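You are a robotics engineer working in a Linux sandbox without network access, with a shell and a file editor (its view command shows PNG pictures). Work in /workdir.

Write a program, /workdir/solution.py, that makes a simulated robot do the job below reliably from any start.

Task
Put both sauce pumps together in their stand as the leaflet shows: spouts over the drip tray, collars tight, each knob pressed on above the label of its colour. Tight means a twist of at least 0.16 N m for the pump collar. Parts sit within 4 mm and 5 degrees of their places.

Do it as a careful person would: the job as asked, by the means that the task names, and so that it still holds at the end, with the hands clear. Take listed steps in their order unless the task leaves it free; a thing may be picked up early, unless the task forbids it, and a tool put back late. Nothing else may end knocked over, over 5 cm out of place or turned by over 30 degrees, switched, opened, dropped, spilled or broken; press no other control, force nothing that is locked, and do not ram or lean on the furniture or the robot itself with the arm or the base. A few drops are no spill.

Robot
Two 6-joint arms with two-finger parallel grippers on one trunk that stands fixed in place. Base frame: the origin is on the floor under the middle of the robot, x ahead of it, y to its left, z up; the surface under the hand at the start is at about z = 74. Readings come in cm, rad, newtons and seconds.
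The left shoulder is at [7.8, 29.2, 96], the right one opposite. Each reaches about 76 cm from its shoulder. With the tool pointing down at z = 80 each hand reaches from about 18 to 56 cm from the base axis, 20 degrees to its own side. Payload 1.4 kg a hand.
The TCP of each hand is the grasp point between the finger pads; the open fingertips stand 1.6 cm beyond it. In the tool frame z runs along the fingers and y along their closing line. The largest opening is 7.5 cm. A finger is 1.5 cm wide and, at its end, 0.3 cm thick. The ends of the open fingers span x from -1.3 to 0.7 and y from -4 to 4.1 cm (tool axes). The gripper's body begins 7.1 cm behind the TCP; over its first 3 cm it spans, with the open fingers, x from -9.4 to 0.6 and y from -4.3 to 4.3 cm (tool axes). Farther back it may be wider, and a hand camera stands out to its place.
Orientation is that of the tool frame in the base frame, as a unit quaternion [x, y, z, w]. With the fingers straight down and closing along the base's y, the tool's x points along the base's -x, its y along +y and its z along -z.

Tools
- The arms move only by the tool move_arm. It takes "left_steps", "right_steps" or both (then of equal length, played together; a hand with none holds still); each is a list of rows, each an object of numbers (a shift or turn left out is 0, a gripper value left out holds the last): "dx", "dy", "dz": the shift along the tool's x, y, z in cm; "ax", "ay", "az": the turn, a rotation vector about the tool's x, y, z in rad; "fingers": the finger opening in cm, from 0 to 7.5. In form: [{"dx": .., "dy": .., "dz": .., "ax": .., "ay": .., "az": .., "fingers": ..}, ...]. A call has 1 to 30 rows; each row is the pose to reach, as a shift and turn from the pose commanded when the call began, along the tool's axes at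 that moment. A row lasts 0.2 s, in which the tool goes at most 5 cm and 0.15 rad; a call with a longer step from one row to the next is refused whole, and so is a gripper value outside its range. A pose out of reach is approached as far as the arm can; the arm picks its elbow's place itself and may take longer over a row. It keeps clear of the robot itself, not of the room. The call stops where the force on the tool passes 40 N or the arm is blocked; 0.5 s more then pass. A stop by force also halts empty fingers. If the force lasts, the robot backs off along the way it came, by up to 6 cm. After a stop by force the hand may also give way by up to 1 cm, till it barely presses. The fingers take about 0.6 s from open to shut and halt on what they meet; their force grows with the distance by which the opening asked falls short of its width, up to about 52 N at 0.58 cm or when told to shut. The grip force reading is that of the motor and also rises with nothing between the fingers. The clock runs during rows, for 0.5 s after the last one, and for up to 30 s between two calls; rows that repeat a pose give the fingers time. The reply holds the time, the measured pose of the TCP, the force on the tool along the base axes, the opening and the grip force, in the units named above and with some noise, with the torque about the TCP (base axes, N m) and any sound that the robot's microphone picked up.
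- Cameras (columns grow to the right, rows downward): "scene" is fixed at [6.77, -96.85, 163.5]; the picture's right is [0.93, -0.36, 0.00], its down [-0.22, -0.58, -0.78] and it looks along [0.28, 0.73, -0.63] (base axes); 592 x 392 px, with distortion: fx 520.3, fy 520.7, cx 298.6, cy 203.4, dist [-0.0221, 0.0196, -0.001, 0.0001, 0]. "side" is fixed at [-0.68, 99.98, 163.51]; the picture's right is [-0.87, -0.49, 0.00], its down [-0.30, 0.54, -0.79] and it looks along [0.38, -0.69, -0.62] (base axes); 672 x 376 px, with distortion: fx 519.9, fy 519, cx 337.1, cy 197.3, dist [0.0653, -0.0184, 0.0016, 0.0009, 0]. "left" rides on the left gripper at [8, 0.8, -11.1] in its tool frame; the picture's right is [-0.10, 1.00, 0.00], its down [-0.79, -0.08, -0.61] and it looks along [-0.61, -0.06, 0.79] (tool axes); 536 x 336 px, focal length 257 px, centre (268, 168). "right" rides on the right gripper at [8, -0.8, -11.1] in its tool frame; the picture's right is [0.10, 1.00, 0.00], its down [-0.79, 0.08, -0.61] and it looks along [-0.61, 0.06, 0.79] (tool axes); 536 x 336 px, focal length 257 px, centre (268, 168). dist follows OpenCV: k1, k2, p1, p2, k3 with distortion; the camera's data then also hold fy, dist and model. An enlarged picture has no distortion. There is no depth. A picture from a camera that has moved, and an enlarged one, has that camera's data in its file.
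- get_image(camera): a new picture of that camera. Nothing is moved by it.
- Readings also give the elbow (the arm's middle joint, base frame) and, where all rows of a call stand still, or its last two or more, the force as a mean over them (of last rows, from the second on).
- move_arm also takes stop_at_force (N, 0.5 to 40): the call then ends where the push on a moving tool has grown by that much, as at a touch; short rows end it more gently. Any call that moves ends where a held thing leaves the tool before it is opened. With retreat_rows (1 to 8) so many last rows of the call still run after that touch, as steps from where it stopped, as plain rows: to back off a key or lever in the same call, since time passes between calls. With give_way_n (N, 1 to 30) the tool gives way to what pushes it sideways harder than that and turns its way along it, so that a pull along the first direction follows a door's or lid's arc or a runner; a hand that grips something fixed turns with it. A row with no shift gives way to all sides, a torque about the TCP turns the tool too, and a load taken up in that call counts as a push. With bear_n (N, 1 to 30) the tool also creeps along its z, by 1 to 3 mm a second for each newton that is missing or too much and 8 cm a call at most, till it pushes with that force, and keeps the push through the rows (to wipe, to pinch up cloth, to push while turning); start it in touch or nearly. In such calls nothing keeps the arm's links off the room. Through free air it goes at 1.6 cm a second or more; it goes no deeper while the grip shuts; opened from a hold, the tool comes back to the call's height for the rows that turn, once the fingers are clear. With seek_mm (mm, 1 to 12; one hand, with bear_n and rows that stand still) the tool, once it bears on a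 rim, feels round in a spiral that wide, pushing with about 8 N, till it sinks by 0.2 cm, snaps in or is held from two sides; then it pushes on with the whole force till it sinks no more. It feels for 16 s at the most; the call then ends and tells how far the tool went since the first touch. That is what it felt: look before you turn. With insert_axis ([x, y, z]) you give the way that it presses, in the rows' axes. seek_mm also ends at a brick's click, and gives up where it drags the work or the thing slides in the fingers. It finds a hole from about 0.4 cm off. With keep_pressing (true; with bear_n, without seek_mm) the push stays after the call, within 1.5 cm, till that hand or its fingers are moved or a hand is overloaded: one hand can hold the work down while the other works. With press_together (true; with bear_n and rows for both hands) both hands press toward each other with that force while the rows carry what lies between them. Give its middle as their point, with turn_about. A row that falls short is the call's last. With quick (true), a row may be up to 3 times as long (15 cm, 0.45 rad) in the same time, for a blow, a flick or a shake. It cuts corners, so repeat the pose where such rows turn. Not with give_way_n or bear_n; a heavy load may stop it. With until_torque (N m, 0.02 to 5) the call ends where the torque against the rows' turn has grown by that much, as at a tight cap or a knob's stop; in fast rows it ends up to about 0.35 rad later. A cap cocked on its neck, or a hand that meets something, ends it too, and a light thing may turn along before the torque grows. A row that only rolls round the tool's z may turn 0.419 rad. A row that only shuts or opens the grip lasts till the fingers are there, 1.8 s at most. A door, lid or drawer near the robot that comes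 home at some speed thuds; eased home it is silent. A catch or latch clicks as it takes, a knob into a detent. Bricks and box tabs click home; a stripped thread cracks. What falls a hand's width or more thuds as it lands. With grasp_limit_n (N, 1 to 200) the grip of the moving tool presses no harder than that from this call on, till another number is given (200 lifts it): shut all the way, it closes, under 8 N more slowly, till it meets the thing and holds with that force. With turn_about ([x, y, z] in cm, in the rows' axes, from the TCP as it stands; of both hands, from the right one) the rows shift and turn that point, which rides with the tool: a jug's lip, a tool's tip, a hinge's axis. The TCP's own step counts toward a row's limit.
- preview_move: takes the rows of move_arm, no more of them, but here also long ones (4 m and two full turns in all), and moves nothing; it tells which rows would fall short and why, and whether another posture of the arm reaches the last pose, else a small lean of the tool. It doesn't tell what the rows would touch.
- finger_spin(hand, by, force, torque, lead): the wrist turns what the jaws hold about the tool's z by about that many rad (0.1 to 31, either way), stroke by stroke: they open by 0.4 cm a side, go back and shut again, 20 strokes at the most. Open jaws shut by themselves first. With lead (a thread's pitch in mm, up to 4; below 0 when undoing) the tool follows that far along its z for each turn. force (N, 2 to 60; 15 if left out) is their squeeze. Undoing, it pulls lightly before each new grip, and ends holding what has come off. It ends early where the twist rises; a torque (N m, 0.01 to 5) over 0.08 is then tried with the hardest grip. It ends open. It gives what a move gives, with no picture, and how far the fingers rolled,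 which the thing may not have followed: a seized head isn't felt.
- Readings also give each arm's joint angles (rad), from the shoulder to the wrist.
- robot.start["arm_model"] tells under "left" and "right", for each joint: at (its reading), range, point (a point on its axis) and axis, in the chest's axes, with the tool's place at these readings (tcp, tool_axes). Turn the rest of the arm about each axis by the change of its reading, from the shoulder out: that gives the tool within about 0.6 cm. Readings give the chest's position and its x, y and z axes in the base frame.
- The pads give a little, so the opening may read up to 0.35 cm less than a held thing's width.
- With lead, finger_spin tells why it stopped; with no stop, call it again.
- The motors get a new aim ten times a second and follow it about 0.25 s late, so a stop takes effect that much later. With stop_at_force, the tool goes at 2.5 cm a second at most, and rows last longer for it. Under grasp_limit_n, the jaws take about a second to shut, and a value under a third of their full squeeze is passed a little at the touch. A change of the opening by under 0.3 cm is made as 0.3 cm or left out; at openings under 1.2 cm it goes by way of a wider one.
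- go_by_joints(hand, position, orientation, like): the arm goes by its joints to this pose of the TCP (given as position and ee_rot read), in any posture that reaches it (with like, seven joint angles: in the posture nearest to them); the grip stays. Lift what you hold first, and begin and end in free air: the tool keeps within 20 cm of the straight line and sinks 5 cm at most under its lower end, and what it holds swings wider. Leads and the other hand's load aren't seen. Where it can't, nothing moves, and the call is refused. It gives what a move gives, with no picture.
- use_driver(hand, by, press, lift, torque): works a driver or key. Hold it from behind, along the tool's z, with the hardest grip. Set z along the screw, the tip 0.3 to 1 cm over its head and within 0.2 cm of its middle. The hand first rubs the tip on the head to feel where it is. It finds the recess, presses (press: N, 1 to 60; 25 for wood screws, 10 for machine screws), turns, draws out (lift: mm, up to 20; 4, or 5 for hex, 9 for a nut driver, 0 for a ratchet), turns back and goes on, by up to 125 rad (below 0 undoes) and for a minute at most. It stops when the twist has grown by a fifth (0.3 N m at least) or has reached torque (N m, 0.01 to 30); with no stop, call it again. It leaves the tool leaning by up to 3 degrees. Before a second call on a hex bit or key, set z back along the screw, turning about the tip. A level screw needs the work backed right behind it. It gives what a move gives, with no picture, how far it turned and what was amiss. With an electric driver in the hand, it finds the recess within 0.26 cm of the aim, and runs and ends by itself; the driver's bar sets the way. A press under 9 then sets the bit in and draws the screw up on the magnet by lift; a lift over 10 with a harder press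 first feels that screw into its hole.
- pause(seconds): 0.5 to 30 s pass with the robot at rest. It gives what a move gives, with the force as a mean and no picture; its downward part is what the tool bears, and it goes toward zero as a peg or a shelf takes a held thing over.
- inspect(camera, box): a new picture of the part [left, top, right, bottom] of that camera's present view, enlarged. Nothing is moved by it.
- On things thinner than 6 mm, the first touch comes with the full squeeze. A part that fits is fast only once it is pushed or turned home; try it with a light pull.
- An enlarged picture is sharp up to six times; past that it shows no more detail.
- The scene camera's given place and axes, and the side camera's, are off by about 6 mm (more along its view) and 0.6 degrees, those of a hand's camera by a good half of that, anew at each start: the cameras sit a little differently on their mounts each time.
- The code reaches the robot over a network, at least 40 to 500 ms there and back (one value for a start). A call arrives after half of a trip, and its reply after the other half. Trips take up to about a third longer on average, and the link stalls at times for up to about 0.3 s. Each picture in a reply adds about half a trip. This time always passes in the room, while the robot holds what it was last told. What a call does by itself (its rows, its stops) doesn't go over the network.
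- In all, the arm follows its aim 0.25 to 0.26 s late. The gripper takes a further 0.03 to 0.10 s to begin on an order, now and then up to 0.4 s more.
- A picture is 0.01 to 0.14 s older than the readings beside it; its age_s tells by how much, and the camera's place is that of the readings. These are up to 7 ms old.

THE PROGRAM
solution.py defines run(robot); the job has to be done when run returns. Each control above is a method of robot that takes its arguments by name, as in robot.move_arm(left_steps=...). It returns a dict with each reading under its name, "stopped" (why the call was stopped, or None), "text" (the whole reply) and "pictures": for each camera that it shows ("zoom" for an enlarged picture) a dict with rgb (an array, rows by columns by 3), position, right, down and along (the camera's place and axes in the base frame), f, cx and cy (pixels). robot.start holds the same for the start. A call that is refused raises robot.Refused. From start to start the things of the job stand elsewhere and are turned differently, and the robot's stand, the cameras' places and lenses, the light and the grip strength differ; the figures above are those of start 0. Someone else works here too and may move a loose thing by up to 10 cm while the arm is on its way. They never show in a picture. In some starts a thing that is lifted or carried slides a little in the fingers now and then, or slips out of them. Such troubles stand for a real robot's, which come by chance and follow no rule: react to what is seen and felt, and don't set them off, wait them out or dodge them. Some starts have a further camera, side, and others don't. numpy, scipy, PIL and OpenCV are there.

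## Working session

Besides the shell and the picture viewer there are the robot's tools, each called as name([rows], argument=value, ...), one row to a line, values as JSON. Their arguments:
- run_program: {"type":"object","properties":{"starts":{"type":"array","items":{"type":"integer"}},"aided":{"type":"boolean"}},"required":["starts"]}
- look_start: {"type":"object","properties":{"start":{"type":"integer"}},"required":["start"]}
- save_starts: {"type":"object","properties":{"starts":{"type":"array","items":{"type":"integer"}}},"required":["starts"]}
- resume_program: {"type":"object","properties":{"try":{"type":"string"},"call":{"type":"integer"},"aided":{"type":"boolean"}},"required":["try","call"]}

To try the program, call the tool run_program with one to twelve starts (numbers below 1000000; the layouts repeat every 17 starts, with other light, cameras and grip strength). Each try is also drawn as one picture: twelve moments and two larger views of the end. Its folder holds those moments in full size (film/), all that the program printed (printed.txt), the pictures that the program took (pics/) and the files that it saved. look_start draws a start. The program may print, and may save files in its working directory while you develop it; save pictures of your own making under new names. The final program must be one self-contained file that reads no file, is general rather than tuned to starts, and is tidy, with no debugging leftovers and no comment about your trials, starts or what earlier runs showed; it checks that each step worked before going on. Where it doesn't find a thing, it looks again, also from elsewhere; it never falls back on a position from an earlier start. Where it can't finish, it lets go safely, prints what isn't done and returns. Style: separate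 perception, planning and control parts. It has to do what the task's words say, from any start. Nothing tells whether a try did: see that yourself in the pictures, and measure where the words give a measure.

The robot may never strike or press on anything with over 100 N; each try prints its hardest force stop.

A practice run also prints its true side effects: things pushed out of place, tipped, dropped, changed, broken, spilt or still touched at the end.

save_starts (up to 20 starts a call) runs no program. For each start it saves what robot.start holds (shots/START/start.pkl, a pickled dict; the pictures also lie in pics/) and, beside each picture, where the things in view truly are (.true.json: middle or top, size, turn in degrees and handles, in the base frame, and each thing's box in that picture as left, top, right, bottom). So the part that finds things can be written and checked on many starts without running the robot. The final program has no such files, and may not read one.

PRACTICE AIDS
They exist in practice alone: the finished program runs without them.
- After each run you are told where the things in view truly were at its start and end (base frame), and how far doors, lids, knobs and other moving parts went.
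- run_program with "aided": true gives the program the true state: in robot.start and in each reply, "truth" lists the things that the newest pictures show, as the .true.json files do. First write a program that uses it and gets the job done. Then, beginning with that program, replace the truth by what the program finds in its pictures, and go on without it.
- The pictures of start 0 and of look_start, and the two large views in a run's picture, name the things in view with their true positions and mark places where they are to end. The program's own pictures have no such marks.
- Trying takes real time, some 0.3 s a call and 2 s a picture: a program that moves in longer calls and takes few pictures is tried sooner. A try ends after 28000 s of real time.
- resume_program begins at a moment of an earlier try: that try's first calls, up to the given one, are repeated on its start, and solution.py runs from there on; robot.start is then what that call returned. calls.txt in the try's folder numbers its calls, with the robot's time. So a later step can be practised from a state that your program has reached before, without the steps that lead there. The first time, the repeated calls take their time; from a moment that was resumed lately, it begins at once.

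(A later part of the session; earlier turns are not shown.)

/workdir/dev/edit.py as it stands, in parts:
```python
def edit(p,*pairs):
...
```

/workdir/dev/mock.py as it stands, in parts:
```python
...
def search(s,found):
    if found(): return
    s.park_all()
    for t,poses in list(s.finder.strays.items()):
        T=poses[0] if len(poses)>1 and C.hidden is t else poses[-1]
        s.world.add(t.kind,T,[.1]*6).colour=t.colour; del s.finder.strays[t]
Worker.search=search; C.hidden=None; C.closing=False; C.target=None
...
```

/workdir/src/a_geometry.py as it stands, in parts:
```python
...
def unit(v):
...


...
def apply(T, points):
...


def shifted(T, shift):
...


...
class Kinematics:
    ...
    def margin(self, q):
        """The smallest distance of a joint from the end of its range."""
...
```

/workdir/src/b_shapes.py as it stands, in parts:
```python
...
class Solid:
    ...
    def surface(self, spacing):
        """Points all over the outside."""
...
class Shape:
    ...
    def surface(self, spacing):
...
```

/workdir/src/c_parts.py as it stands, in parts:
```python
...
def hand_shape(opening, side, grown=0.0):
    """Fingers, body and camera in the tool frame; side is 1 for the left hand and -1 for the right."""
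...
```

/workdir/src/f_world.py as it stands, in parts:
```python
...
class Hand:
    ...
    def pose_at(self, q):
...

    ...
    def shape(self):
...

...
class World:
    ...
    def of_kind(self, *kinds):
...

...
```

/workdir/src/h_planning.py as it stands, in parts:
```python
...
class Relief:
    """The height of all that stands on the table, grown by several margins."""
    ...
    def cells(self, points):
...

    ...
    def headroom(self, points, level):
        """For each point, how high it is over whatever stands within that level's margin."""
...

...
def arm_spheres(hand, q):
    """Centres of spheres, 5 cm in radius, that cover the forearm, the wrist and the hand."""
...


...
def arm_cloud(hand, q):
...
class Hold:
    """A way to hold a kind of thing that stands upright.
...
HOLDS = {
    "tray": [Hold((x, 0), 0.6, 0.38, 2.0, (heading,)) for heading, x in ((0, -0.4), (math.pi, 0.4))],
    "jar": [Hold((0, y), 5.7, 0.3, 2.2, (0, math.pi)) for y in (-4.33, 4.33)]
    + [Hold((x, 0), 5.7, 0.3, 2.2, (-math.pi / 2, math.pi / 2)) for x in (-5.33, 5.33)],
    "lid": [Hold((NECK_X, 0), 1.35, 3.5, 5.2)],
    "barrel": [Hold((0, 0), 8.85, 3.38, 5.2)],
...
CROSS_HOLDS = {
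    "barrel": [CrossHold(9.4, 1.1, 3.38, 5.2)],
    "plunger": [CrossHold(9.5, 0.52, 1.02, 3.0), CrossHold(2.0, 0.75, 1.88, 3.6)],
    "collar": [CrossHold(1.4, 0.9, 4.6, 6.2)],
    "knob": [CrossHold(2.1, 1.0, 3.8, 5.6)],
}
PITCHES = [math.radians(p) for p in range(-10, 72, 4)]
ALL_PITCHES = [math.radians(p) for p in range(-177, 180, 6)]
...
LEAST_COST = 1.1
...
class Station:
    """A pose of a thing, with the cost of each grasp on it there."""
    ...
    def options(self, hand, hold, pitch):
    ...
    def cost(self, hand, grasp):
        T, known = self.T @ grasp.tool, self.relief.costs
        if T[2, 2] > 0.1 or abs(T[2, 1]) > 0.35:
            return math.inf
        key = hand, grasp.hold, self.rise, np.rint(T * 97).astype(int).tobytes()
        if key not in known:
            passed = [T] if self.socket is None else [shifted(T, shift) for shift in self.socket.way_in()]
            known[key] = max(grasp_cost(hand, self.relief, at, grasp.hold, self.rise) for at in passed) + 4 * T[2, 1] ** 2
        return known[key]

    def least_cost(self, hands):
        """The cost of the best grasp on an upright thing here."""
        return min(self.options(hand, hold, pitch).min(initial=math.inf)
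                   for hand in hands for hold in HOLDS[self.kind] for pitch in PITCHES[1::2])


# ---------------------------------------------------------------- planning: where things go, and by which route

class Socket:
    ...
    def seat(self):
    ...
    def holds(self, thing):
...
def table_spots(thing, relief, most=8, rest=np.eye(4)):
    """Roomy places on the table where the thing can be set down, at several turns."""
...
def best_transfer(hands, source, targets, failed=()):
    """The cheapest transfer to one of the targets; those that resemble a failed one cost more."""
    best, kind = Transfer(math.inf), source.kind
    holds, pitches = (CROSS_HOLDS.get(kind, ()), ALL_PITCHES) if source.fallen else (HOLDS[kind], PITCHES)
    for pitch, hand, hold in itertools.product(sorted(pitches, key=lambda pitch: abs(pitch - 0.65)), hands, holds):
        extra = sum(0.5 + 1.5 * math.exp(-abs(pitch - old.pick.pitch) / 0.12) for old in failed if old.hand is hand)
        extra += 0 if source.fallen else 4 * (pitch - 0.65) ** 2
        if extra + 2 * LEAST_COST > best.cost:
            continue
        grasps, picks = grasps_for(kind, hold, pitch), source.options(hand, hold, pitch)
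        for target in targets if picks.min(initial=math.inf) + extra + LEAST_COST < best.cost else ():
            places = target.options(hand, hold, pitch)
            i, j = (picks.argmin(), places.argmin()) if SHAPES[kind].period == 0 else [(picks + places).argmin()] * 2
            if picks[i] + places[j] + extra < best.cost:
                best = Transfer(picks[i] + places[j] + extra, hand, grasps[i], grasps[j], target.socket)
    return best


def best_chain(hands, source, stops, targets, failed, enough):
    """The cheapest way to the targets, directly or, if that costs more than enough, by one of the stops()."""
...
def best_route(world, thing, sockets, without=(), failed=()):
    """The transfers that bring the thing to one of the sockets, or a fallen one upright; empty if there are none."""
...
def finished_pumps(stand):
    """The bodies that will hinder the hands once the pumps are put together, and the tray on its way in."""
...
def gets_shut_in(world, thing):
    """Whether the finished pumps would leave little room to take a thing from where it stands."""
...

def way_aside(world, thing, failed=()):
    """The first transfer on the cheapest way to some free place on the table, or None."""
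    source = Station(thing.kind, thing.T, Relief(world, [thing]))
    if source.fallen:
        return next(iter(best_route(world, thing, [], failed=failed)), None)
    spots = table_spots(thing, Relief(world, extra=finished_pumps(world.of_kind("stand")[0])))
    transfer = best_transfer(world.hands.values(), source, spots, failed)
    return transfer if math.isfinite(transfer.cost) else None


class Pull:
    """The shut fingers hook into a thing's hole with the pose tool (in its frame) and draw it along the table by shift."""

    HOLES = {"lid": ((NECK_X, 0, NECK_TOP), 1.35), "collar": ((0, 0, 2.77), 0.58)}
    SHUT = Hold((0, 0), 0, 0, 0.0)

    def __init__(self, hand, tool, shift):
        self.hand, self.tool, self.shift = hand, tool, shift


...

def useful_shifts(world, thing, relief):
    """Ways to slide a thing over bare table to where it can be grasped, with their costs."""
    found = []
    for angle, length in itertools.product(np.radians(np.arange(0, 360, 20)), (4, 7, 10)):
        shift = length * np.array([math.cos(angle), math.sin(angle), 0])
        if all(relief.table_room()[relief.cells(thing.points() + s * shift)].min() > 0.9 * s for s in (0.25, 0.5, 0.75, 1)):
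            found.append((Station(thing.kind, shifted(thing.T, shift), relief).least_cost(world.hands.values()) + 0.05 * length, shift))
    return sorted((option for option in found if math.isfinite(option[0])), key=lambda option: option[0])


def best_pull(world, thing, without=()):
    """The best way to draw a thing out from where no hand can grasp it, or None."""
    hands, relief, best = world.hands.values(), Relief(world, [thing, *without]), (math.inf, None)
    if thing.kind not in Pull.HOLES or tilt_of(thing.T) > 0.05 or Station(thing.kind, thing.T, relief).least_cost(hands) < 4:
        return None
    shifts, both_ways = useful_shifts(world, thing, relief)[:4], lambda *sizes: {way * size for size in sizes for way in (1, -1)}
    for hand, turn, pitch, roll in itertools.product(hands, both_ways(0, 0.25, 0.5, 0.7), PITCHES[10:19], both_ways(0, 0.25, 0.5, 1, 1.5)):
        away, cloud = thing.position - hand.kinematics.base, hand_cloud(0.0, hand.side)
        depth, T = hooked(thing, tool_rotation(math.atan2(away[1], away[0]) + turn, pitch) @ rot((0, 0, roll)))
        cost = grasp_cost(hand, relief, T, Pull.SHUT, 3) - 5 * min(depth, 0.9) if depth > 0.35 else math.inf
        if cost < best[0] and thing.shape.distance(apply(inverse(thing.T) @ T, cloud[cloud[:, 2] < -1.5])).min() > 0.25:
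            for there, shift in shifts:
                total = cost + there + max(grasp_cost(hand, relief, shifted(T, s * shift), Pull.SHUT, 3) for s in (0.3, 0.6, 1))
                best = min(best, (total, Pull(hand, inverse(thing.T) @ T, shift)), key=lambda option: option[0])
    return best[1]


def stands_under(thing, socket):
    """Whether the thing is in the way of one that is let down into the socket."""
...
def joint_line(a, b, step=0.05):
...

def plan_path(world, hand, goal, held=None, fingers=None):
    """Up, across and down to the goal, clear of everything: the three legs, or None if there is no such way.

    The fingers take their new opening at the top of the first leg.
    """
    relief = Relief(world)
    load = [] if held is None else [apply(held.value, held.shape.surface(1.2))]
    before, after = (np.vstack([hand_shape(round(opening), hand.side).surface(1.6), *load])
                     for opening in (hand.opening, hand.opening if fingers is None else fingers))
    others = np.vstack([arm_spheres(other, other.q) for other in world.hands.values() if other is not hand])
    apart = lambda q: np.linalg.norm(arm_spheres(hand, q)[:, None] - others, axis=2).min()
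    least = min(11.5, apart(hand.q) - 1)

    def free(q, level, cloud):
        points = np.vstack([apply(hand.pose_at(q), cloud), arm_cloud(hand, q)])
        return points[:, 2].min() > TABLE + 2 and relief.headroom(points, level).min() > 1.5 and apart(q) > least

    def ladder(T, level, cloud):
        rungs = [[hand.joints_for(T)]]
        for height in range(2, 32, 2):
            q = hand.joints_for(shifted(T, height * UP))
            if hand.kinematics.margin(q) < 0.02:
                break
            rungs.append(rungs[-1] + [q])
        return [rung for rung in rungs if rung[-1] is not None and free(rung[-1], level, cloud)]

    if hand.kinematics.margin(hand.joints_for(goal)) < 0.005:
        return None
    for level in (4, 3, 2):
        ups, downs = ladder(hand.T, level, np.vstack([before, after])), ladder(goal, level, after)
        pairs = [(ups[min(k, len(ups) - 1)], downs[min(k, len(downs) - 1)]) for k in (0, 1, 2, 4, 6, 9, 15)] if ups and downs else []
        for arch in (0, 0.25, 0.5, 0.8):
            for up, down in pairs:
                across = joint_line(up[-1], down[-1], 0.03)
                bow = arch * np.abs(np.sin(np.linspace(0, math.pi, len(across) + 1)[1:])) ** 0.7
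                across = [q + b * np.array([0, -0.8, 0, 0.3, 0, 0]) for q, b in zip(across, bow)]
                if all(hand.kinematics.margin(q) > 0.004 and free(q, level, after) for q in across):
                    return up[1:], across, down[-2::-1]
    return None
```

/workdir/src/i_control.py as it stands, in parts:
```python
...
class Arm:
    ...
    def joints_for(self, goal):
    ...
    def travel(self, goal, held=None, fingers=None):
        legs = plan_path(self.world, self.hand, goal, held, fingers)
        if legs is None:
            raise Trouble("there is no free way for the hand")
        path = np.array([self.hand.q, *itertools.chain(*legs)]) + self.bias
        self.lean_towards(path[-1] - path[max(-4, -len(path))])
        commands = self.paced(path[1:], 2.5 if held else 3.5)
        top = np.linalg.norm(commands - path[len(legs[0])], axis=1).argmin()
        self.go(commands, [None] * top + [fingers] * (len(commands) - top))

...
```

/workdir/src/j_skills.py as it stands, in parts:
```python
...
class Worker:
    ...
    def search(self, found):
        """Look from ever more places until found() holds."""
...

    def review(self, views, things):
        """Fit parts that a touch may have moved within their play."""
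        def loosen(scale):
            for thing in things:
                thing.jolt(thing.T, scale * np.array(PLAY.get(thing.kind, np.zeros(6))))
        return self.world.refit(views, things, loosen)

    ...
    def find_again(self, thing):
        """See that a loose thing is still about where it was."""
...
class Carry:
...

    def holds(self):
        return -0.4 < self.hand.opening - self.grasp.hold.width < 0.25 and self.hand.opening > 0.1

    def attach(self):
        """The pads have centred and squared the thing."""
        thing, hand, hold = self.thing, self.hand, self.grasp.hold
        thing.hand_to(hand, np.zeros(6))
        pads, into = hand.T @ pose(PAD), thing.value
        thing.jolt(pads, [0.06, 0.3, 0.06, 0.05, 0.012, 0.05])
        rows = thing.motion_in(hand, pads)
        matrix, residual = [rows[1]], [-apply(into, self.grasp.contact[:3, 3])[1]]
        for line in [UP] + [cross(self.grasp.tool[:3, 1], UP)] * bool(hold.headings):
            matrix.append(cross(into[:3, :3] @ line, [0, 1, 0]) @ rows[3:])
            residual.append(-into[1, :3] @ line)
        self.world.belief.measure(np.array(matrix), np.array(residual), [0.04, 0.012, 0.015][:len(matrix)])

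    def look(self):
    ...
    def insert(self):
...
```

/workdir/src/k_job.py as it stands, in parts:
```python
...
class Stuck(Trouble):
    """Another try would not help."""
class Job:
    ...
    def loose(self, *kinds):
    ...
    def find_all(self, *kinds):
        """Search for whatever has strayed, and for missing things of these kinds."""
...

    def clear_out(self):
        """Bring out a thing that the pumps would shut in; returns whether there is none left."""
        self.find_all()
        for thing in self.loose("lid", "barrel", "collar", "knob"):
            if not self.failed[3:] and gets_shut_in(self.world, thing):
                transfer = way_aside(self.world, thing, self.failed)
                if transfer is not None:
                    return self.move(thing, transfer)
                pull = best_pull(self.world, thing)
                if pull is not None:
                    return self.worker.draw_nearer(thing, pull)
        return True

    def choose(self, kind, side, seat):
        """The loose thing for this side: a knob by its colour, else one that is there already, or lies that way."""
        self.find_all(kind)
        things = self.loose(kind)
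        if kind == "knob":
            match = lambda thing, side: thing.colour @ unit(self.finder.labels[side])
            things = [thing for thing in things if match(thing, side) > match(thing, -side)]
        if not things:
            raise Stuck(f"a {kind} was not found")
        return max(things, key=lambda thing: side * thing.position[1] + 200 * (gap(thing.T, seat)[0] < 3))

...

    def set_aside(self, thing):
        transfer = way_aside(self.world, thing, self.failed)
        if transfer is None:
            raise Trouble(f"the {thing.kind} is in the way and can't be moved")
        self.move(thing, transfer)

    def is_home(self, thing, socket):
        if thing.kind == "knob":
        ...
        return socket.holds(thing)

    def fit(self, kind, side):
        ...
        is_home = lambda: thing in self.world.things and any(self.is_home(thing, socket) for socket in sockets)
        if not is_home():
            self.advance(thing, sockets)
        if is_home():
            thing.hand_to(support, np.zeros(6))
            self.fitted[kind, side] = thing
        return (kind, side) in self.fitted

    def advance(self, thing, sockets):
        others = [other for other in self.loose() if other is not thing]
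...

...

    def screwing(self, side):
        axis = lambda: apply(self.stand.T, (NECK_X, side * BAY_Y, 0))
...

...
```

```bash
cd /workdir && python3 - <<'EOF'
import sys; sys.path.insert(0,'dev')
from edit import edit
edit('src/h_planning.py',
("PITCHES = [math.radians(p) for p in range(-10",'''TIGHT_HOLDS = {
    "lid": [Hold((NECK_X, 0), 1.7, 3.5, 4.3)],
    "barrel": [Hold((0, 0), 9.0, 3.38, 4.2)],
    "collar": [Hold((0, 0), 1.2, 4.6, 5.4)],
    "knob": [Hold((0, 0), 1.6, 3.8, 4.6)],
}
PITCHES = [math.radians(p) for p in range(-10'''),
(("    def least_cost(","# ---------------------------------------------------------------- planning: where things go"),'''    def holds(self):
        """The holds and pitches to try here, and what each hold costs; a tight one only brings a thing out."""
        if self.fallen:
            return dict.fromkeys(CROSS_HOLDS.get(self.kind, ()), 0.0), ALL_PITCHES
        return dict.fromkeys(HOLDS[self.kind], 0.0) | dict.fromkeys(TIGHT_HOLDS.get(self.kind, ()), 1.5), PITCHES

    def least_cost(self, hands):
        """The cost of the best grasp on the thing here."""
        (holds, pitches), least = self.holds(), math.inf
        for hold, pitch, hand in itertools.product(holds, pitches[::2], hands):
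            if least > holds[hold] + LEAST_COST + 0.2:
                least = min(least, holds[hold] + self.options(hand, hold, pitch).min(initial=math.inf))
        return least


'''),
('''        if T[2, 2] > 0.1 or abs(T[2, 1]) > 0.35:
            return math.inf
''','''        fitting = self.socket is not None and self.socket.support is not None
        if T[2, 2] > 0.1 or abs(T[2, 1]) > 0.35 or fitting and grasp.hold not in HOLDS[self.kind]:
            return math.inf
'''),
('''    holds, pitches = (CROSS_HOLDS.get(kind, ()), ALL_PITCHES) if source.fallen else (HOLDS[kind], PITCHES)
    for pitch, hand, hold in itertools.product(sorted(pitches, key=lambda pitch: abs(pitch - 0.65)), hands, holds):
''','''    holds, pitches = source.holds()
    for hold, pitch, hand in itertools.product(holds, sorted(pitches, key=lambda pitch: abs(pitch - 0.65)), hands):
'''),
("        extra += 0 if source.fallen else 4 * (pitch - 0.65) ** 2\n","        extra += holds[hold] + (0 if source.fallen else 4 * (pitch - 0.65) ** 2)\n"),
(("def way_aside(","class Pull:"),'''def way_aside(world, thing, without=(), failed=()):
    """The transfers that bring the thing to some free place on the table; empty if there are none."""
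    source = Station(thing.kind, thing.T, Relief(world, [thing, *without]))
    if source.fallen:
        return best_route(world, thing, [], without, failed)
    spots = table_spots(thing, Relief(world, extra=finished_pumps(world.of_kind("stand")[0])))
    return best_chain(list(world.hands.values()), source, list, spots, failed, math.inf)


'''),
(("def useful_shifts(","def best_pull("),'''def useful_shifts(world, thing, relief):
    """Ways to slide a thing over what it stands on to where it can be grasped, the best first, with their costs."""
    points, found = apply(thing.T, thing.shape.surface(0.6)), []
    is_free = lambda shift, length: (relief.headroom(points + shift, min(3, int(length / 1.3))).min() > -0.25
                                     and relief.table[relief.cells(points + shift)].all())
    for angle in np.radians(np.arange(0, 360, 20)):
        way = np.array([math.cos(angle), math.sin(angle), 0])
        for length in itertools.takewhile(lambda length: is_free(length * way, length), range(1, 17)):
            if length in (1, 2, 4, 7, 10, 13, 16):
                cost = Station(thing.kind, shifted(thing.T, length * way), relief).least_cost(world.hands.values())
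                found += [(cost + 0.05 * length + 1 / length, length * way)] * math.isfinite(cost)
                if cost < LEAST_COST + 0.3:
                    break
    return sorted(found, key=lambda option: option[0])


'''),
("    shifts, both_ways = useful_shifts(world, thing, relief)[:4], lambda","    shifts, both_ways = useful_shifts(world, thing, relief)[:6], lambda"),
("    for hand, turn, pitch, roll in itertools.product(hands, both_ways(0, 0.25, 0.5, 0.7), PITCHES[10:19], both_ways(0, 0.25, 0.5, 1, 1.5)):\n",
 "    poses = itertools.product(hands, both_ways(0, 0.25, 0.5, 0.7), PITCHES[7:19], both_ways(0, 0.25, 0.5, 1, 1.5))\n    for hand, turn, pitch, roll in poses if shifts else ():\n"),
("for s in (0.3, 0.6, 1))","for s in (0.2, 0.4, 0.7, 1))"),
(("def plan_path(",""),'''def plan_path(world, hand, goal, held=None, fingers=None):
    """Up, across and down to the goal, clear of everything: the three legs, or None if there is no such way.

    The fingers go across at the narrower of their present and their new opening.
    """
    relief, openings = Relief(world), [hand.opening, hand.opening if fingers is None else fingers]
    load = [] if held is None else [apply(held.value, held.shape.surface(1.2))]
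    before, after, narrow = (np.vstack([hand_shape(round(opening), hand.side).surface(1.6), *load])
                             for opening in (*openings, min(openings)))
    others = np.vstack([arm_spheres(other, other.q) for other in world.hands.values() if other is not hand])
    apart = lambda q: np.linalg.norm(arm_spheres(hand, q)[:, None] - others, axis=2).min()
    least = min(11.5, apart(hand.q) - 1)

    def free(q, level, cloud, over=1.5):
        points = np.vstack([apply(hand.pose_at(q), cloud), arm_cloud(hand, q)])
        return points[:, 2].min() > TABLE + over and relief.headroom(points, level).min() > over and apart(q) > least

    def ladder(T, cloud):
        """Postures from T straight up and, where the arm's reach ends, back towards its shoulder."""
        rungs, back = [hand.joints_for(T)], unit((hand.kinematics.base - T[:3, 3]) * [1, 1, 0])
        for step in [2 * UP] * 15 + [1.5 * (UP + back)] * 6:
            q = hand.joints_for(shifted(T, step))
            if hand.kinematics.margin(q) > 0.02 and len(rungs) < 16 and (step[2] == 2 or free(q, 0, cloud, 0.3)):
                rungs, T = rungs + [q], shifted(T, step)
        return rungs

    def exits(rungs, level, cloud):
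        return [rungs[:k + 1] for k, q in enumerate(rungs) if free(q, level, cloud) and free(q, level, narrow)]

    if hand.kinematics.margin(hand.joints_for(goal)) < 0.005 or hand.joints_for(hand.T) is None:
        return None
    ladders = ladder(hand.T, before), ladder(goal, after)
    for level in (4, 3, 2, 1):
        ups, downs = exits(ladders[0], level, before), exits(ladders[1], level, after)
        pairs = [(ups[min(k, len(ups) - 1)], downs[min(k, len(downs) - 1)]) for k in (0, 1, 2, 4, 6, 9, 15)] if ups and downs else []
        for arch, (up, down) in itertools.product((0, 0.25, 0.5, 0.8), pairs):
            across = joint_line(up[-1], down[-1], 0.03)
            bow = arch * np.abs(np.sin(np.linspace(0, math.pi, len(across) + 1)[1:])) ** 0.7
            across = [q + b * np.array([0, -0.8, 0, 0.3, 0, 0]) for q, b in zip(across, bow)]
            if all(hand.kinematics.margin(q) > 0.004 and free(q, level, narrow) for q in across):
                return up[1:], across, down[-2::-1]
    return None
'''))
edit('src/i_control.py',
('''        top = np.linalg.norm(commands - path[len(legs[0])], axis=1).argmin()
''','''        opens = fingers is not None and fingers > self.hand.opening
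        top = np.linalg.norm(commands - path[len(legs[0]) + opens * len(legs[1])], axis=1).argmin()
'''))
edit('src/k_job.py',
(("    def clear_out(","    def choose("),'''    def clear_out(self):
        """Bring out a thing that the pumps would shut in; returns whether no more can be done about those."""
        self.find_all()
        for thing in self.loose("lid", "barrel", "collar", "knob"):
            action = len(self.failed) < 3 and gets_shut_in(self.world, thing) and self.plan(thing)
            if action:
                action()
                return False
        return True

'''),
(("    def set_aside(","    def is_home("),'''    def plan(self, thing, sockets=None, waiting=()):
        """The next action towards getting the thing into one of the sockets or, with none, out of the way; or None.

        It is to move what is in the way, or the thing itself, or to draw it nearer, or to move a neighbour that hinders.
        """
        world, others = self.world, [other for other in self.loose() if other is not thing and other not in waiting]
        set_aside = lambda other: self.plan(other, None, [thing, *waiting]) if len(waiting) < 2 else None
        routes = functools.partial(best_route, world, thing, sockets) if sockets else functools.partial(way_aside, world, thing)
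        for other in others if sockets else ():
            if stands_under(other, sockets[0]):
                return set_aside(other)
        for transfer in routes(failed=self.failed):
            return functools.partial(self.move, thing, transfer)
        pull = best_pull(world, thing)
        if pull is not None:
            return functools.partial(self.worker.draw_nearer, thing, pull)
        nearness = lambda other: min(gap(other.T, T)[0] for T in [thing.T] + [socket.seat() for socket in sockets or ()])
        near = [other for other in sorted(others, key=nearness)[:4] if nearness(other) < 25]
        helps = lambda without: routes(without) or best_pull(world, thing, without)
        if not near or not helps(near):
            return None
        return next(filter(None, map(set_aside, [other for other in near if helps([other])] or near)), None)

'''),
('''        if not is_home():
            self.advance(thing, sockets)
''','''        if not is_home():
            action = self.plan(thing, sockets)
            if action is None:
                raise Stuck(f"no way was found to bring a {kind} to its place")
            action()
'''),
(("    def advance(","    def screwing("),""))
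EOF
(for s in 107 145 103; do timeout 200 python3 dev/mock.py $s $((s+1)) .1 | uniq | grep -E "PULL|TROUB|collar|^$s" | cut -c1-170; done) > /tmp/o1 & cd /workdir; (for s in 147 130 125; do timeout 200 python3 dev/mock.py $s $((s+1)) .1 | uniq | grep -E "PULL|TROUB|collar|^$s" | cut -c1-170; done) > /tmp/o2; wait; cat /tmp/o1 /tmp/o2
```

```text
PULL collar [ 70.9 -22.3  74. ] right [ 1.2 -6.9  0. ]
MOVE collar [ 72. -29.  74.] -143 cost 3.6 right p 50 h 17 20 to [63. -8. 84.]
MOVE collar [ 40. -33.  74.] -115 cost 2.8 right p 46 h -45 10 to [ 63. -19.  84.]
107 ok stand [ 62. -13.] moves 18 t64  | 
PULL collar [68.1  1.  74. ] left [1.  1.7 0. ]
MOVE collar [69.  3. 74.] -39 cost 11.3 left p 54 h 1 30 to [50. 22. 74.]
MOVE collar [41. -8. 74.] -49 cost 2.9 right p 46 h 31 20 to [58.  1. 84.]
MOVE collar [49. 22. 74.] -10 cost 2.8 left p 42 h -10 -20 to [58. 12. 84.]
145 ok stand [56.  7.] moves 17 t45 barrel[33.  6.] collar[41. -8.] knob[73. 30.] | 
MOVE collar [53.  2. 74.] 137 cost 5.6 right p 34 h 27 10 to [ 46. -27.  74.]
MOVE collar [37. -8. 74.] 84 cost 2.6 left p 34 h -76 -19 to [52. 12. 84.]
MOVE collar [ 46. -27.  74.] 120 cost 2.7 right p 42 h 20 31 to [52.  2. 84.]
103 ok stand [51.  7.] moves 14 t26 lid[ 65. -28.] collar[53.  2.] | 
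PULL collar [68.8 -5.  74. ] right [0.5 0.9 0. ]
MOVE collar [69. -4. 74.] -82 cost 9.0 right p 54 h -2 50 to [33.  4. 74.]
MOVE collar [33.  4. 74.] -30 cost 2.6 left p 42 h -50 -30 to [57.  7. 84.]
MOVE collar [ 44. -30.  74.] 37 cost 3.0 right p 46 h 47 20 to [57. -4. 84.]
147 ok stand [56.  2.] moves 16 t39 knob[37. 13.] | 
MOVE collar [61. 10. 74.] 80 cost 10.0 left p 38 h 0 10 to [45. 44. 74.]
TROUBLE the barrel is not where it was ['move', 'run', 'g', 'take', 'hover', 'find_again']
MOVE collar [ 26. -12.  74.] -29 cost 2.6 left p 42 h -69 -29 to [52.  2. 84.]
MOVE collar [45. 43. 74.] 90 cost 2.5 left p 34 h 20 -19 to [52. 12. 84.]
130 ok stand [51.  7.] moves 15 t22 jar[46. 32.] lid[ 39. -22.] barrel[60. -6.] barrel[52. 38.] collar[61. 10.] | 
PULL lid [76.2 23.2 74. ] left [-1.5  1.3  0. ]
MOVE collar [ 47. -33.  74.] 8 cost 3.4 right p 50 h -2 20 to [63. -4. 84.]
MOVE collar [ 49. -45.  74.] -102 cost 2.8 right p 46 h -22 20 to [ 63. -14.  84.]
125 ok stand [62. -9.] moves 16 t42 lid[76. 23.] | 
```

```bash
cd /workdir && python3 - <<'EOF'
import sys; sys.path.insert(0,'dev')
from edit import edit
edit('src/k_job.py',
('''            action = self.plan(thing, sockets)
            if action is None:
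                raise Stuck''','''            action = self.plan(thing, sockets) or self.worker.look_again(self.loose()) or self.plan(thing, sockets)
            if action is None:
                raise Stuck'''))
edit('src/j_skills.py',
('''    def review(self, views, things):''','''    def look_again(self, things):
        """Check the obstacles and these loose things anew, from all sides."""
        self.search(lambda: False)
        for thing in things:
            self.find_again(thing)

    def review(self, views, things):'''))
edit('dev/mock.py',("        s.world.add(t.kind,T,[.1]*6)","        s.world.add(t.kind,T,[.1]*6)"))
EOF
nohup timeout 3000 python3 dev/mock.py 150 330 0.1 > /tmp/mock1.txt 2>&1 &
cat dev/drops.py
```

```text
"""practice only: let things fall on purpose, to try the recovery"""
from dbg import *
PLAN={}
_bring=Carry.bring
def bring(s):
    f=PLAN.pop(s.thing.kind,None)
    if f is None: return _bring(s)
    if f>0:
        path=plan_path(s.world,s.hand,s.tool(s.socket.tip+s.socket.depth+2.5),s.thing)
        path=np.array(path[:max(2,int(f*len(path)))]); s.arm.go(s.arm.paced(path+s.arm.bias,2.5))
    P('DROP',s.thing.kind,s.thing.position.round(1)); s.arm.set_fingers(min(7.5,s.hand.opening+1.2)); s.world.robot.pause(seconds=2)
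    raise Trouble('dropped')
Carry.bring=bring
def right(job,kind):
    job.worker.search(lambda:not job.finder.strays)
    if job.finder.strays: raise Trouble('not found')
    t=[t for t in job.world.things if t.kind==kind][-1]
    job.world.robot.get_image(camera='scene')
    P('NOW',kind,t.position.round(1),'tilt %.0f'%np.degrees(tilt_of(t.T)),[(x['name'],x['centre'],x.get('tilt')) for x in R[0].truth if x['name'].endswith(kind)],apply(t.T,CENTRE[kind]))
    if tilt_of(t.T)<0.03 and t.position[2]<74.2: return True
    job.set_aside(t); return False
def drops(job,plan):
    job.worker.explore(); job.checkpoint('explored')
    for kind,f in plan:
        t=min(job.loose(kind),key=lambda t:t.position[0]); PLAN[kind]=f
        socket=Socket(kind,None,apply(job.stand.T,(0,0,18 if f else 8))-(0,0,9))
        route=best_route(job.world,t,[socket]) or [way_aside(job.world,t)]
        try: job.move(t,route[0])
        except Trouble as e: P('TROUBLE',e); job.recover(e)
        PLAN.clear()
        try: job.persist(right,job,kind); print('righted',kind,R[0].n)
        except Trouble as e: print('FAILED',kind,e,R[0].n); job.finder.strays.clear()
        job.checkpoint('after_'+kind)
    job.worker.park_all()
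```

```bash
cd /workdir && cat src/d_vision.py; sed -n 150,241p src/e_belief.py
```

```text
from b_shapes import *  # build:drop

# ---------------------------------------------------------------- perception: pictures and edges

DIRECTIONS = 8


class Picture:
    """An undistorted picture with its lens, and the edges in it."""

    def __init__(self, data):
        self.rgb = np.asarray(data["rgb"])
        self.f = float(data["f"])
        self.centre = np.array([data["cx"] - 0.5, data["cy"] - 0.5])
        self.size = np.array(self.rgb.shape[1::-1])
        u, _, vt = np.linalg.svd(np.column_stack([data["right"], data["down"], data["along"]]))
        self.stated = pose(data["position"], u @ vt)
        self.smooth = cv2.GaussianBlur(self.rgb.astype(np.float32), (0, 0), 0.8)
        dx, dy = (cv2.Sobel(self.smooth, cv2.CV_32F, *order, scale=1 / 8) for order in ((1, 0), (0, 1)))
        self.tensor = [(a * b).mean(2) for a, b in ((dx, dx), (dx, dy), (dy, dy))]
        self.grain = 0.6 + 1.5 * float(np.sqrt(np.percentile((self.tensor[0] + self.tensor[2])[::3, ::3], 30)))
        self.maps = {}

    def pixels(self, local):
        return self.centre + self.f * local[..., :2] / np.maximum(local[..., 2:], 1e-3)

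    def inside(self, pixels, border=2):
        return np.all((pixels > border) & (pixels < self.size - 1 - border), axis=-1)

    def strength(self, slope):
        """Edge slope on a scale from 0 to 1, so that faint edges count nearly as much as strong ones."""
        return slope ** 2 / (slope ** 2 + (2 * self.grain) ** 2)

    def edge_map(self, spread):
        """For each direction, how much each pixel lies on an edge across it, less what is usual nearby."""
        if spread not in self.maps:
            if 0 not in self.maps:
                self.maps[0] = self.thin_edges()
            layers = self.maps[0]
            if spread:
                near = cv2.getStructuringElement(cv2.MORPH_ELLIPSE, (2 * spread - 1,) * 2)
                layers = [cv2.GaussianBlur(cv2.dilate(layer, near), (0, 0), 0.7 * spread) for layer in layers]
                layers = [layer - 0.7 * cv2.blur(layer, (8 * spread + 13,) * 2) for layer in layers]
            self.maps[spread] = np.array(layers)
        return self.maps[spread]

    def thin_edges(self):
        xx, xy, yy = self.tensor
        angle = 0.5 * np.arctan2(2 * xy, xx - yy)
        slope = np.sqrt(np.hypot(xx - yy, 2 * xy))
        u, v = np.meshgrid(*(np.arange(n, dtype=np.float32) for n in self.size))
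        du, dv = np.cos(angle), np.sin(angle)
        crest = slope >= np.maximum(*(cv2.remap(slope, u + s * du, v + s * dv, cv2.INTER_LINEAR) for s in (-1, 1)))
        value = cv2.dilate(crest.astype(np.float32), np.ones((2, 2), np.uint8)) * self.strength(slope)
        return np.array([value * np.clip(3 * np.cos(2 * angle - 2 * k * math.pi / DIRECTIONS) - 1.8, 0, 1)
                         for k in range(DIRECTIONS)], np.float32)

    def edge_score(self, pixels, normals, spread):
        """The edge map's value at these pixels; 0 outside the picture."""
        direction = np.rint(np.arctan2(normals[..., 1], normals[..., 0]) * DIRECTIONS / math.pi).astype(int) % DIRECTIONS
        u, v = (np.rint(pixels[..., k]).astype(int) for k in (0, 1))
        ok = (u >= 0) & (u < self.size[0]) & (v >= 0) & (v < self.size[1])
        return self.edge_map(spread)[direction, v * ok, u * ok] * ok

    def nearest_edges(self, pixels, normals, room, reach):
        """How far along each normal, within its room, the likeliest edge lies, and how strong it is."""
        steps = np.arange(-math.ceil(2 * reach) - 2, math.ceil(2 * reach) + 2.1, 0.5)
        along = np.stack([-normals[:, 1], normals[:, 0]], 1)
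        profile = 0
        for side in (-1.2, 0, 1.2):
            at = ((pixels + side * along)[:, None] + steps[:, None] * normals[:, None]).astype(np.float32)
            profile = profile + cv2.remap(self.smooth, at[..., 0], at[..., 1], cv2.INTER_LINEAR,
                                          borderMode=cv2.BORDER_REPLICATE) / 3
        slope = np.sqrt(((profile[:, 3:] - profile[:, :-3]) ** 2).mean(2)) / 1.5
        before, here, after = slope[:, :-2], slope[:, 1:-1], slope[:, 2:]
        offset = (steps[1:-4] + 0.75) + 0.25 * (after - before) / np.maximum(2 * here - before - after, 1e-6)
        allowed = (offset > -room[:, :1]) & (offset < room[:, 1:])
        strength = self.strength(here) * ((here >= before) & (here > after) & allowed)
        best = np.argmax(strength * here ** 0.25 * np.exp(-0.5 * np.minimum((offset / reach) ** 2, 50)), axis=1)
        rows = np.arange(len(best))
        strength = strength[rows, best]
        return np.where(strength > 0, offset[rows, best], 0), strength


class Outline:
    """The edges of one thing that a camera can see."""

    def __init__(self, picture, camera, shape, place, blockers=(), spacing=3.0):
        self.picture = picture
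        eye = apply(inverse(place), camera[:3, 3])
        self.points, self.tangents, self.runs, self.spacing = shape.outline(eye)
        self.project(inverse(camera) @ place)
        self.all_runs = len(self.points)
        self.index = np.arange(len(self.points))
        self.keep(picture.inside(self.pixels) & (self.local[:, 2] > 2) & (self.length > 0.15))
        cells = np.column_stack([self.runs, np.floor(self.pixels / spacing)]).astype(np.int64) @ [1 << 24, 1 << 12, 1]
        self.keep(np.sort(np.unique(cells, return_index=True)[1]))
        self.keep(~shape.hides(eye, self.points))
        self.unblocked = len(self.points)
        for other, where in blockers:
            if len(self.points):
                into = inverse(where)
                self.keep(~other.hides(apply(into, camera[:3, 3]), apply(into @ place, self.points)))
        self.gaps = self.gaps_to_neighbours(spacing)

    def gaps_to_neighbours(self, least):
        """Pixels to the next edge that runs alongside, against and with each normal."""
        (u, v), (nu, nv) = self.pixels.T.astype(np.float32), self.normals.T.astype(np.float32)
        du, dv = u - u[:, None], v - v[:, None]
        parallel = nu * nu[:, None] + nv * nv[:, None]
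        alongside = (np.abs(parallel) > 0.8) & (self.runs != self.runs[:, None])
        parallel = np.where(alongside, parallel, 1)
        across = (du * nu + dv * nv) / parallel
        span = np.maximum(least, 0.6 * self.spacing * self.length * self.picture.f / self.local[:, 2])
        alongside &= np.abs((dv * nu[:, None] - du * nv[:, None]) / parallel) < span
        alongside &= np.abs(across) > 0.4
        return np.column_stack([np.where(alongside & (s * across > 0), s * across, 99).min(1, initial=99) for s in (-1, 1)])

    def match(self, reach):
        """Offsets to the picture's edges, their strength, and the doubt from edges too close to tell apart."""
        offset, strength = self.picture.nearest_edges(self.pixels, self.normals, np.maximum(0.55 * self.gaps, 1.0), reach)
        crowding = self.gaps.min(1)
        return offset, strength, np.where(crowding < 4, 0.5 * np.minimum(crowding, 4.5 - crowding), 0)

    def __len__(self):
        return len(self.points)

    def keep(self, which):
        for name in ("points", "tangents", "runs", "spacing", "local", "pixels", "normals", "length", "index"):
            setattr(self, name, getattr(self, name)[which])

    def project(self, into_camera):
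        self.local = apply(into_camera, self.points)
        self.pixels = self.picture.pixels(self.local)
        t = self.tangents @ into_camera[:3, :3].T
        along = t[:, :2] - self.local[:, :2] * t[:, 2:] / np.maximum(self.local[:, 2:], 1e-3)
        self.length = np.hypot(along[:, 0], along[:, 1])
        self.normals = np.stack([-along[:, 1], along[:, 0]], 1) / np.maximum(self.length, 1e-9)[:, None]

    def motion(self, camera):
        """Pixels moved (points, 2, 6) per twist of the thing, given about the base frame's origin."""
        x, y, z = self.local.T
        lens = np.stack([np.stack([1 / z, 0 * z, -x / z ** 2], 1), np.stack([0 * z, 1 / z, -y / z ** 2], 1)], 1)
        shift = self.picture.f * lens @ camera[:3, :3].T
        return np.concatenate([shift, cross(apply(camera, self.local)[:, None], shift)], 2)
            outline.project(inverse(camera.T) @ thing.T)

    def samples(self, root):
        """For each view: its picture, and some edge points with their normals and their motion along root."""
        for camera, picture in self.views.items():
            parts = [(o.pixels, o.normals, o.motion(camera.T) @ ((thing.twist() - camera.twist()) @ root))
                     for (seen_by, thing), o in self.outlines.items() if seen_by is camera]
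            if parts:
                pixels, normals, motion = map(np.concatenate, zip(*parts))
                chosen = np.sort(self.belief.random.permutation(len(pixels))[:220 if len(self.views) == 1 else 130])
                yield picture, pixels[chosen], normals[chosen], motion[chosen].reshape(-1, root.shape[1])

    def search(self, widest):
        """Try many poses within the prior, from coarse to fine, and move to the best."""
        values, vectors = np.linalg.eigh(self.prior[1])
        root = vectors[:, values > 1e-12] * np.sqrt(values[values > 1e-12])
        samples = list(self.samples(root))
        motion = np.vstack([sample[-1] for sample in samples])
        _, sizes, modes = np.linalg.svd(motion / math.sqrt(len(motion) / 2), full_matrices=False)
        count = min(8, int((sizes > 0.7).sum()))
        if count == 0:
            return 0.0
        sizes, modes = sizes[:count], modes[:count]
        here = modes @ np.linalg.lstsq(root, self.change, rcond=None)[0]
        best, width = np.zeros((1, count)), np.minimum(1.5, widest / sizes)
        for spread in [s for s in self.SPREADS if s <= max(1, min(widest, sizes[0]) / 2)] + [1]:
            tries = best[self.belief.random.integers(len(best), size=900)]
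            tries = np.vstack([best, tries + width * self.belief.random.normal(size=tries.shape)])
            score = -0.25 * ((tries + here) ** 2).sum(1)
            for picture, pixels, normals, motion in samples:
                moved = pixels + (tries @ (modes @ motion.T)).reshape(len(tries), -1, 2)
                score += 40 * min(1.0, len(pixels) / 120) ** 0.5 * picture.edge_score(moved, normals, spread).mean(1)
            best = self.distinct(tries[np.argsort(-score)[:80]], sizes / spread)
            width = np.minimum(0.7, 0.6 * spread / sizes)
        self.move_to(self.change + root @ modes.T @ best[0])
        return float(np.linalg.norm(best[0] * sizes))

    @staticmethod
    def distinct(ranked, scale, most=6):
        kept = [ranked[0]]
        for candidate in ranked[1:]:
            if len(kept) < most and np.linalg.norm((np.array(kept) - candidate) * scale, axis=1).min() > 1.0:
                kept.append(candidate)
        return np.array(kept)

    def step(self, reach):
        """One robust Gauss-Newton step towards the nearest edges."""
        n = len(self.change)
        information, pull = np.zeros((n, n)), np.zeros(n)
        for (camera, thing), outline in self.outlines.items():
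            offset, strength, doubt = outline.match(reach)
            scale, twist = outline.picture.f / outline.local[:, 2], thing.twist() - camera.twist()
            tolerance = np.maximum(0.7 * reach, 1.5 * self.MODEL_ERROR * scale)
            trust = strength / (1 + (offset / tolerance) ** 2) ** 2
            company = np.bincount(outline.runs, trust)[outline.runs]
            weight = trust / (0.3 + company * (0.04 + doubt ** 2 + (self.MODEL_ERROR * scale) ** 2))
            rows = np.einsum("ni,nij->nj", outline.normals, outline.motion(camera.T))
            information += twist.T @ ((rows.T * weight) @ rows) @ twist
            pull += twist.T @ (rows.T @ (weight * offset))
            self.met[camera, thing] = float(np.mean(strength * (np.abs(offset) < np.maximum(1.2, 0.05 * scale))))
        cov = self.prior[1]
        blend_in = np.linalg.inv(np.eye(n) + information @ cov)
        dual = blend_in @ (pull + information @ self.change)
        self.move_to(cov @ dual)
        self.surprise = math.sqrt(max(0.0, dual @ self.change))
        self.posterior = (cov @ blend_in + blend_in.T @ cov) / 2

    def share_met(self, things):
        """What share of these things' edges the pictures bear out."""
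        keys = [key for key in self.met if key[1] in things]
        return float(np.average([self.met[key] for key in keys], weights=[len(self.outlines[key]) ** 0.7 for key in keys]))

    def run(self, widest=200.0):
        for _ in range(2):
            moved = self.search(widest) if self.outlines else 0
            if moved > 3:
                self.trace()
            if moved < 10:
                break
            widest = 0.25 * moved + 2
        if self.outlines:
            for reach in (3.0, 2.0, 1.5, 1.2, 1.2):
                self.step(reach)
            self.support = {thing: self.share_met([thing]) for _, thing in self.met}
            self.score = self.share_met(self.things)
        return self

    def accept(self):
        self.belief.cov = self.posterior

    def reject(self):
        self.belief.restore(self.prior)
```

```bash
cd /workdir; pgrep -af mock.py | head -3; wc -l /tmp/mock1.txt; tail -5 /tmp/mock1.txt | cut -c1-220; wc -l src/*.py
```

```text
8269 timeout 3000 python3 dev/mock.py 150 330 0.1
2 /tmp/mock1.txt
150 FAIL no way was found to bring a tray to its place stand [61. -4.] moves 0 t3 tray[77. 27.] barrel[ 78. -41.] | 
151 ok stand [57.  6.] moves 14 t20 jar[ 49. -18.] lid[52. 43.] barrel[67. 31.] collar[69. 37.] | 
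   177 src/a_geometry.py
   202 src/b_shapes.py
   131 src/c_parts.py
   145 src/d_vision.py
   241 src/e_belief.py
   253 src/f_world.py
   338 src/g_search.py
   511 src/h_planning.py
   181 src/i_control.py
   502 src/j_skills.py
   202 src/k_job.py
  2883 total
```

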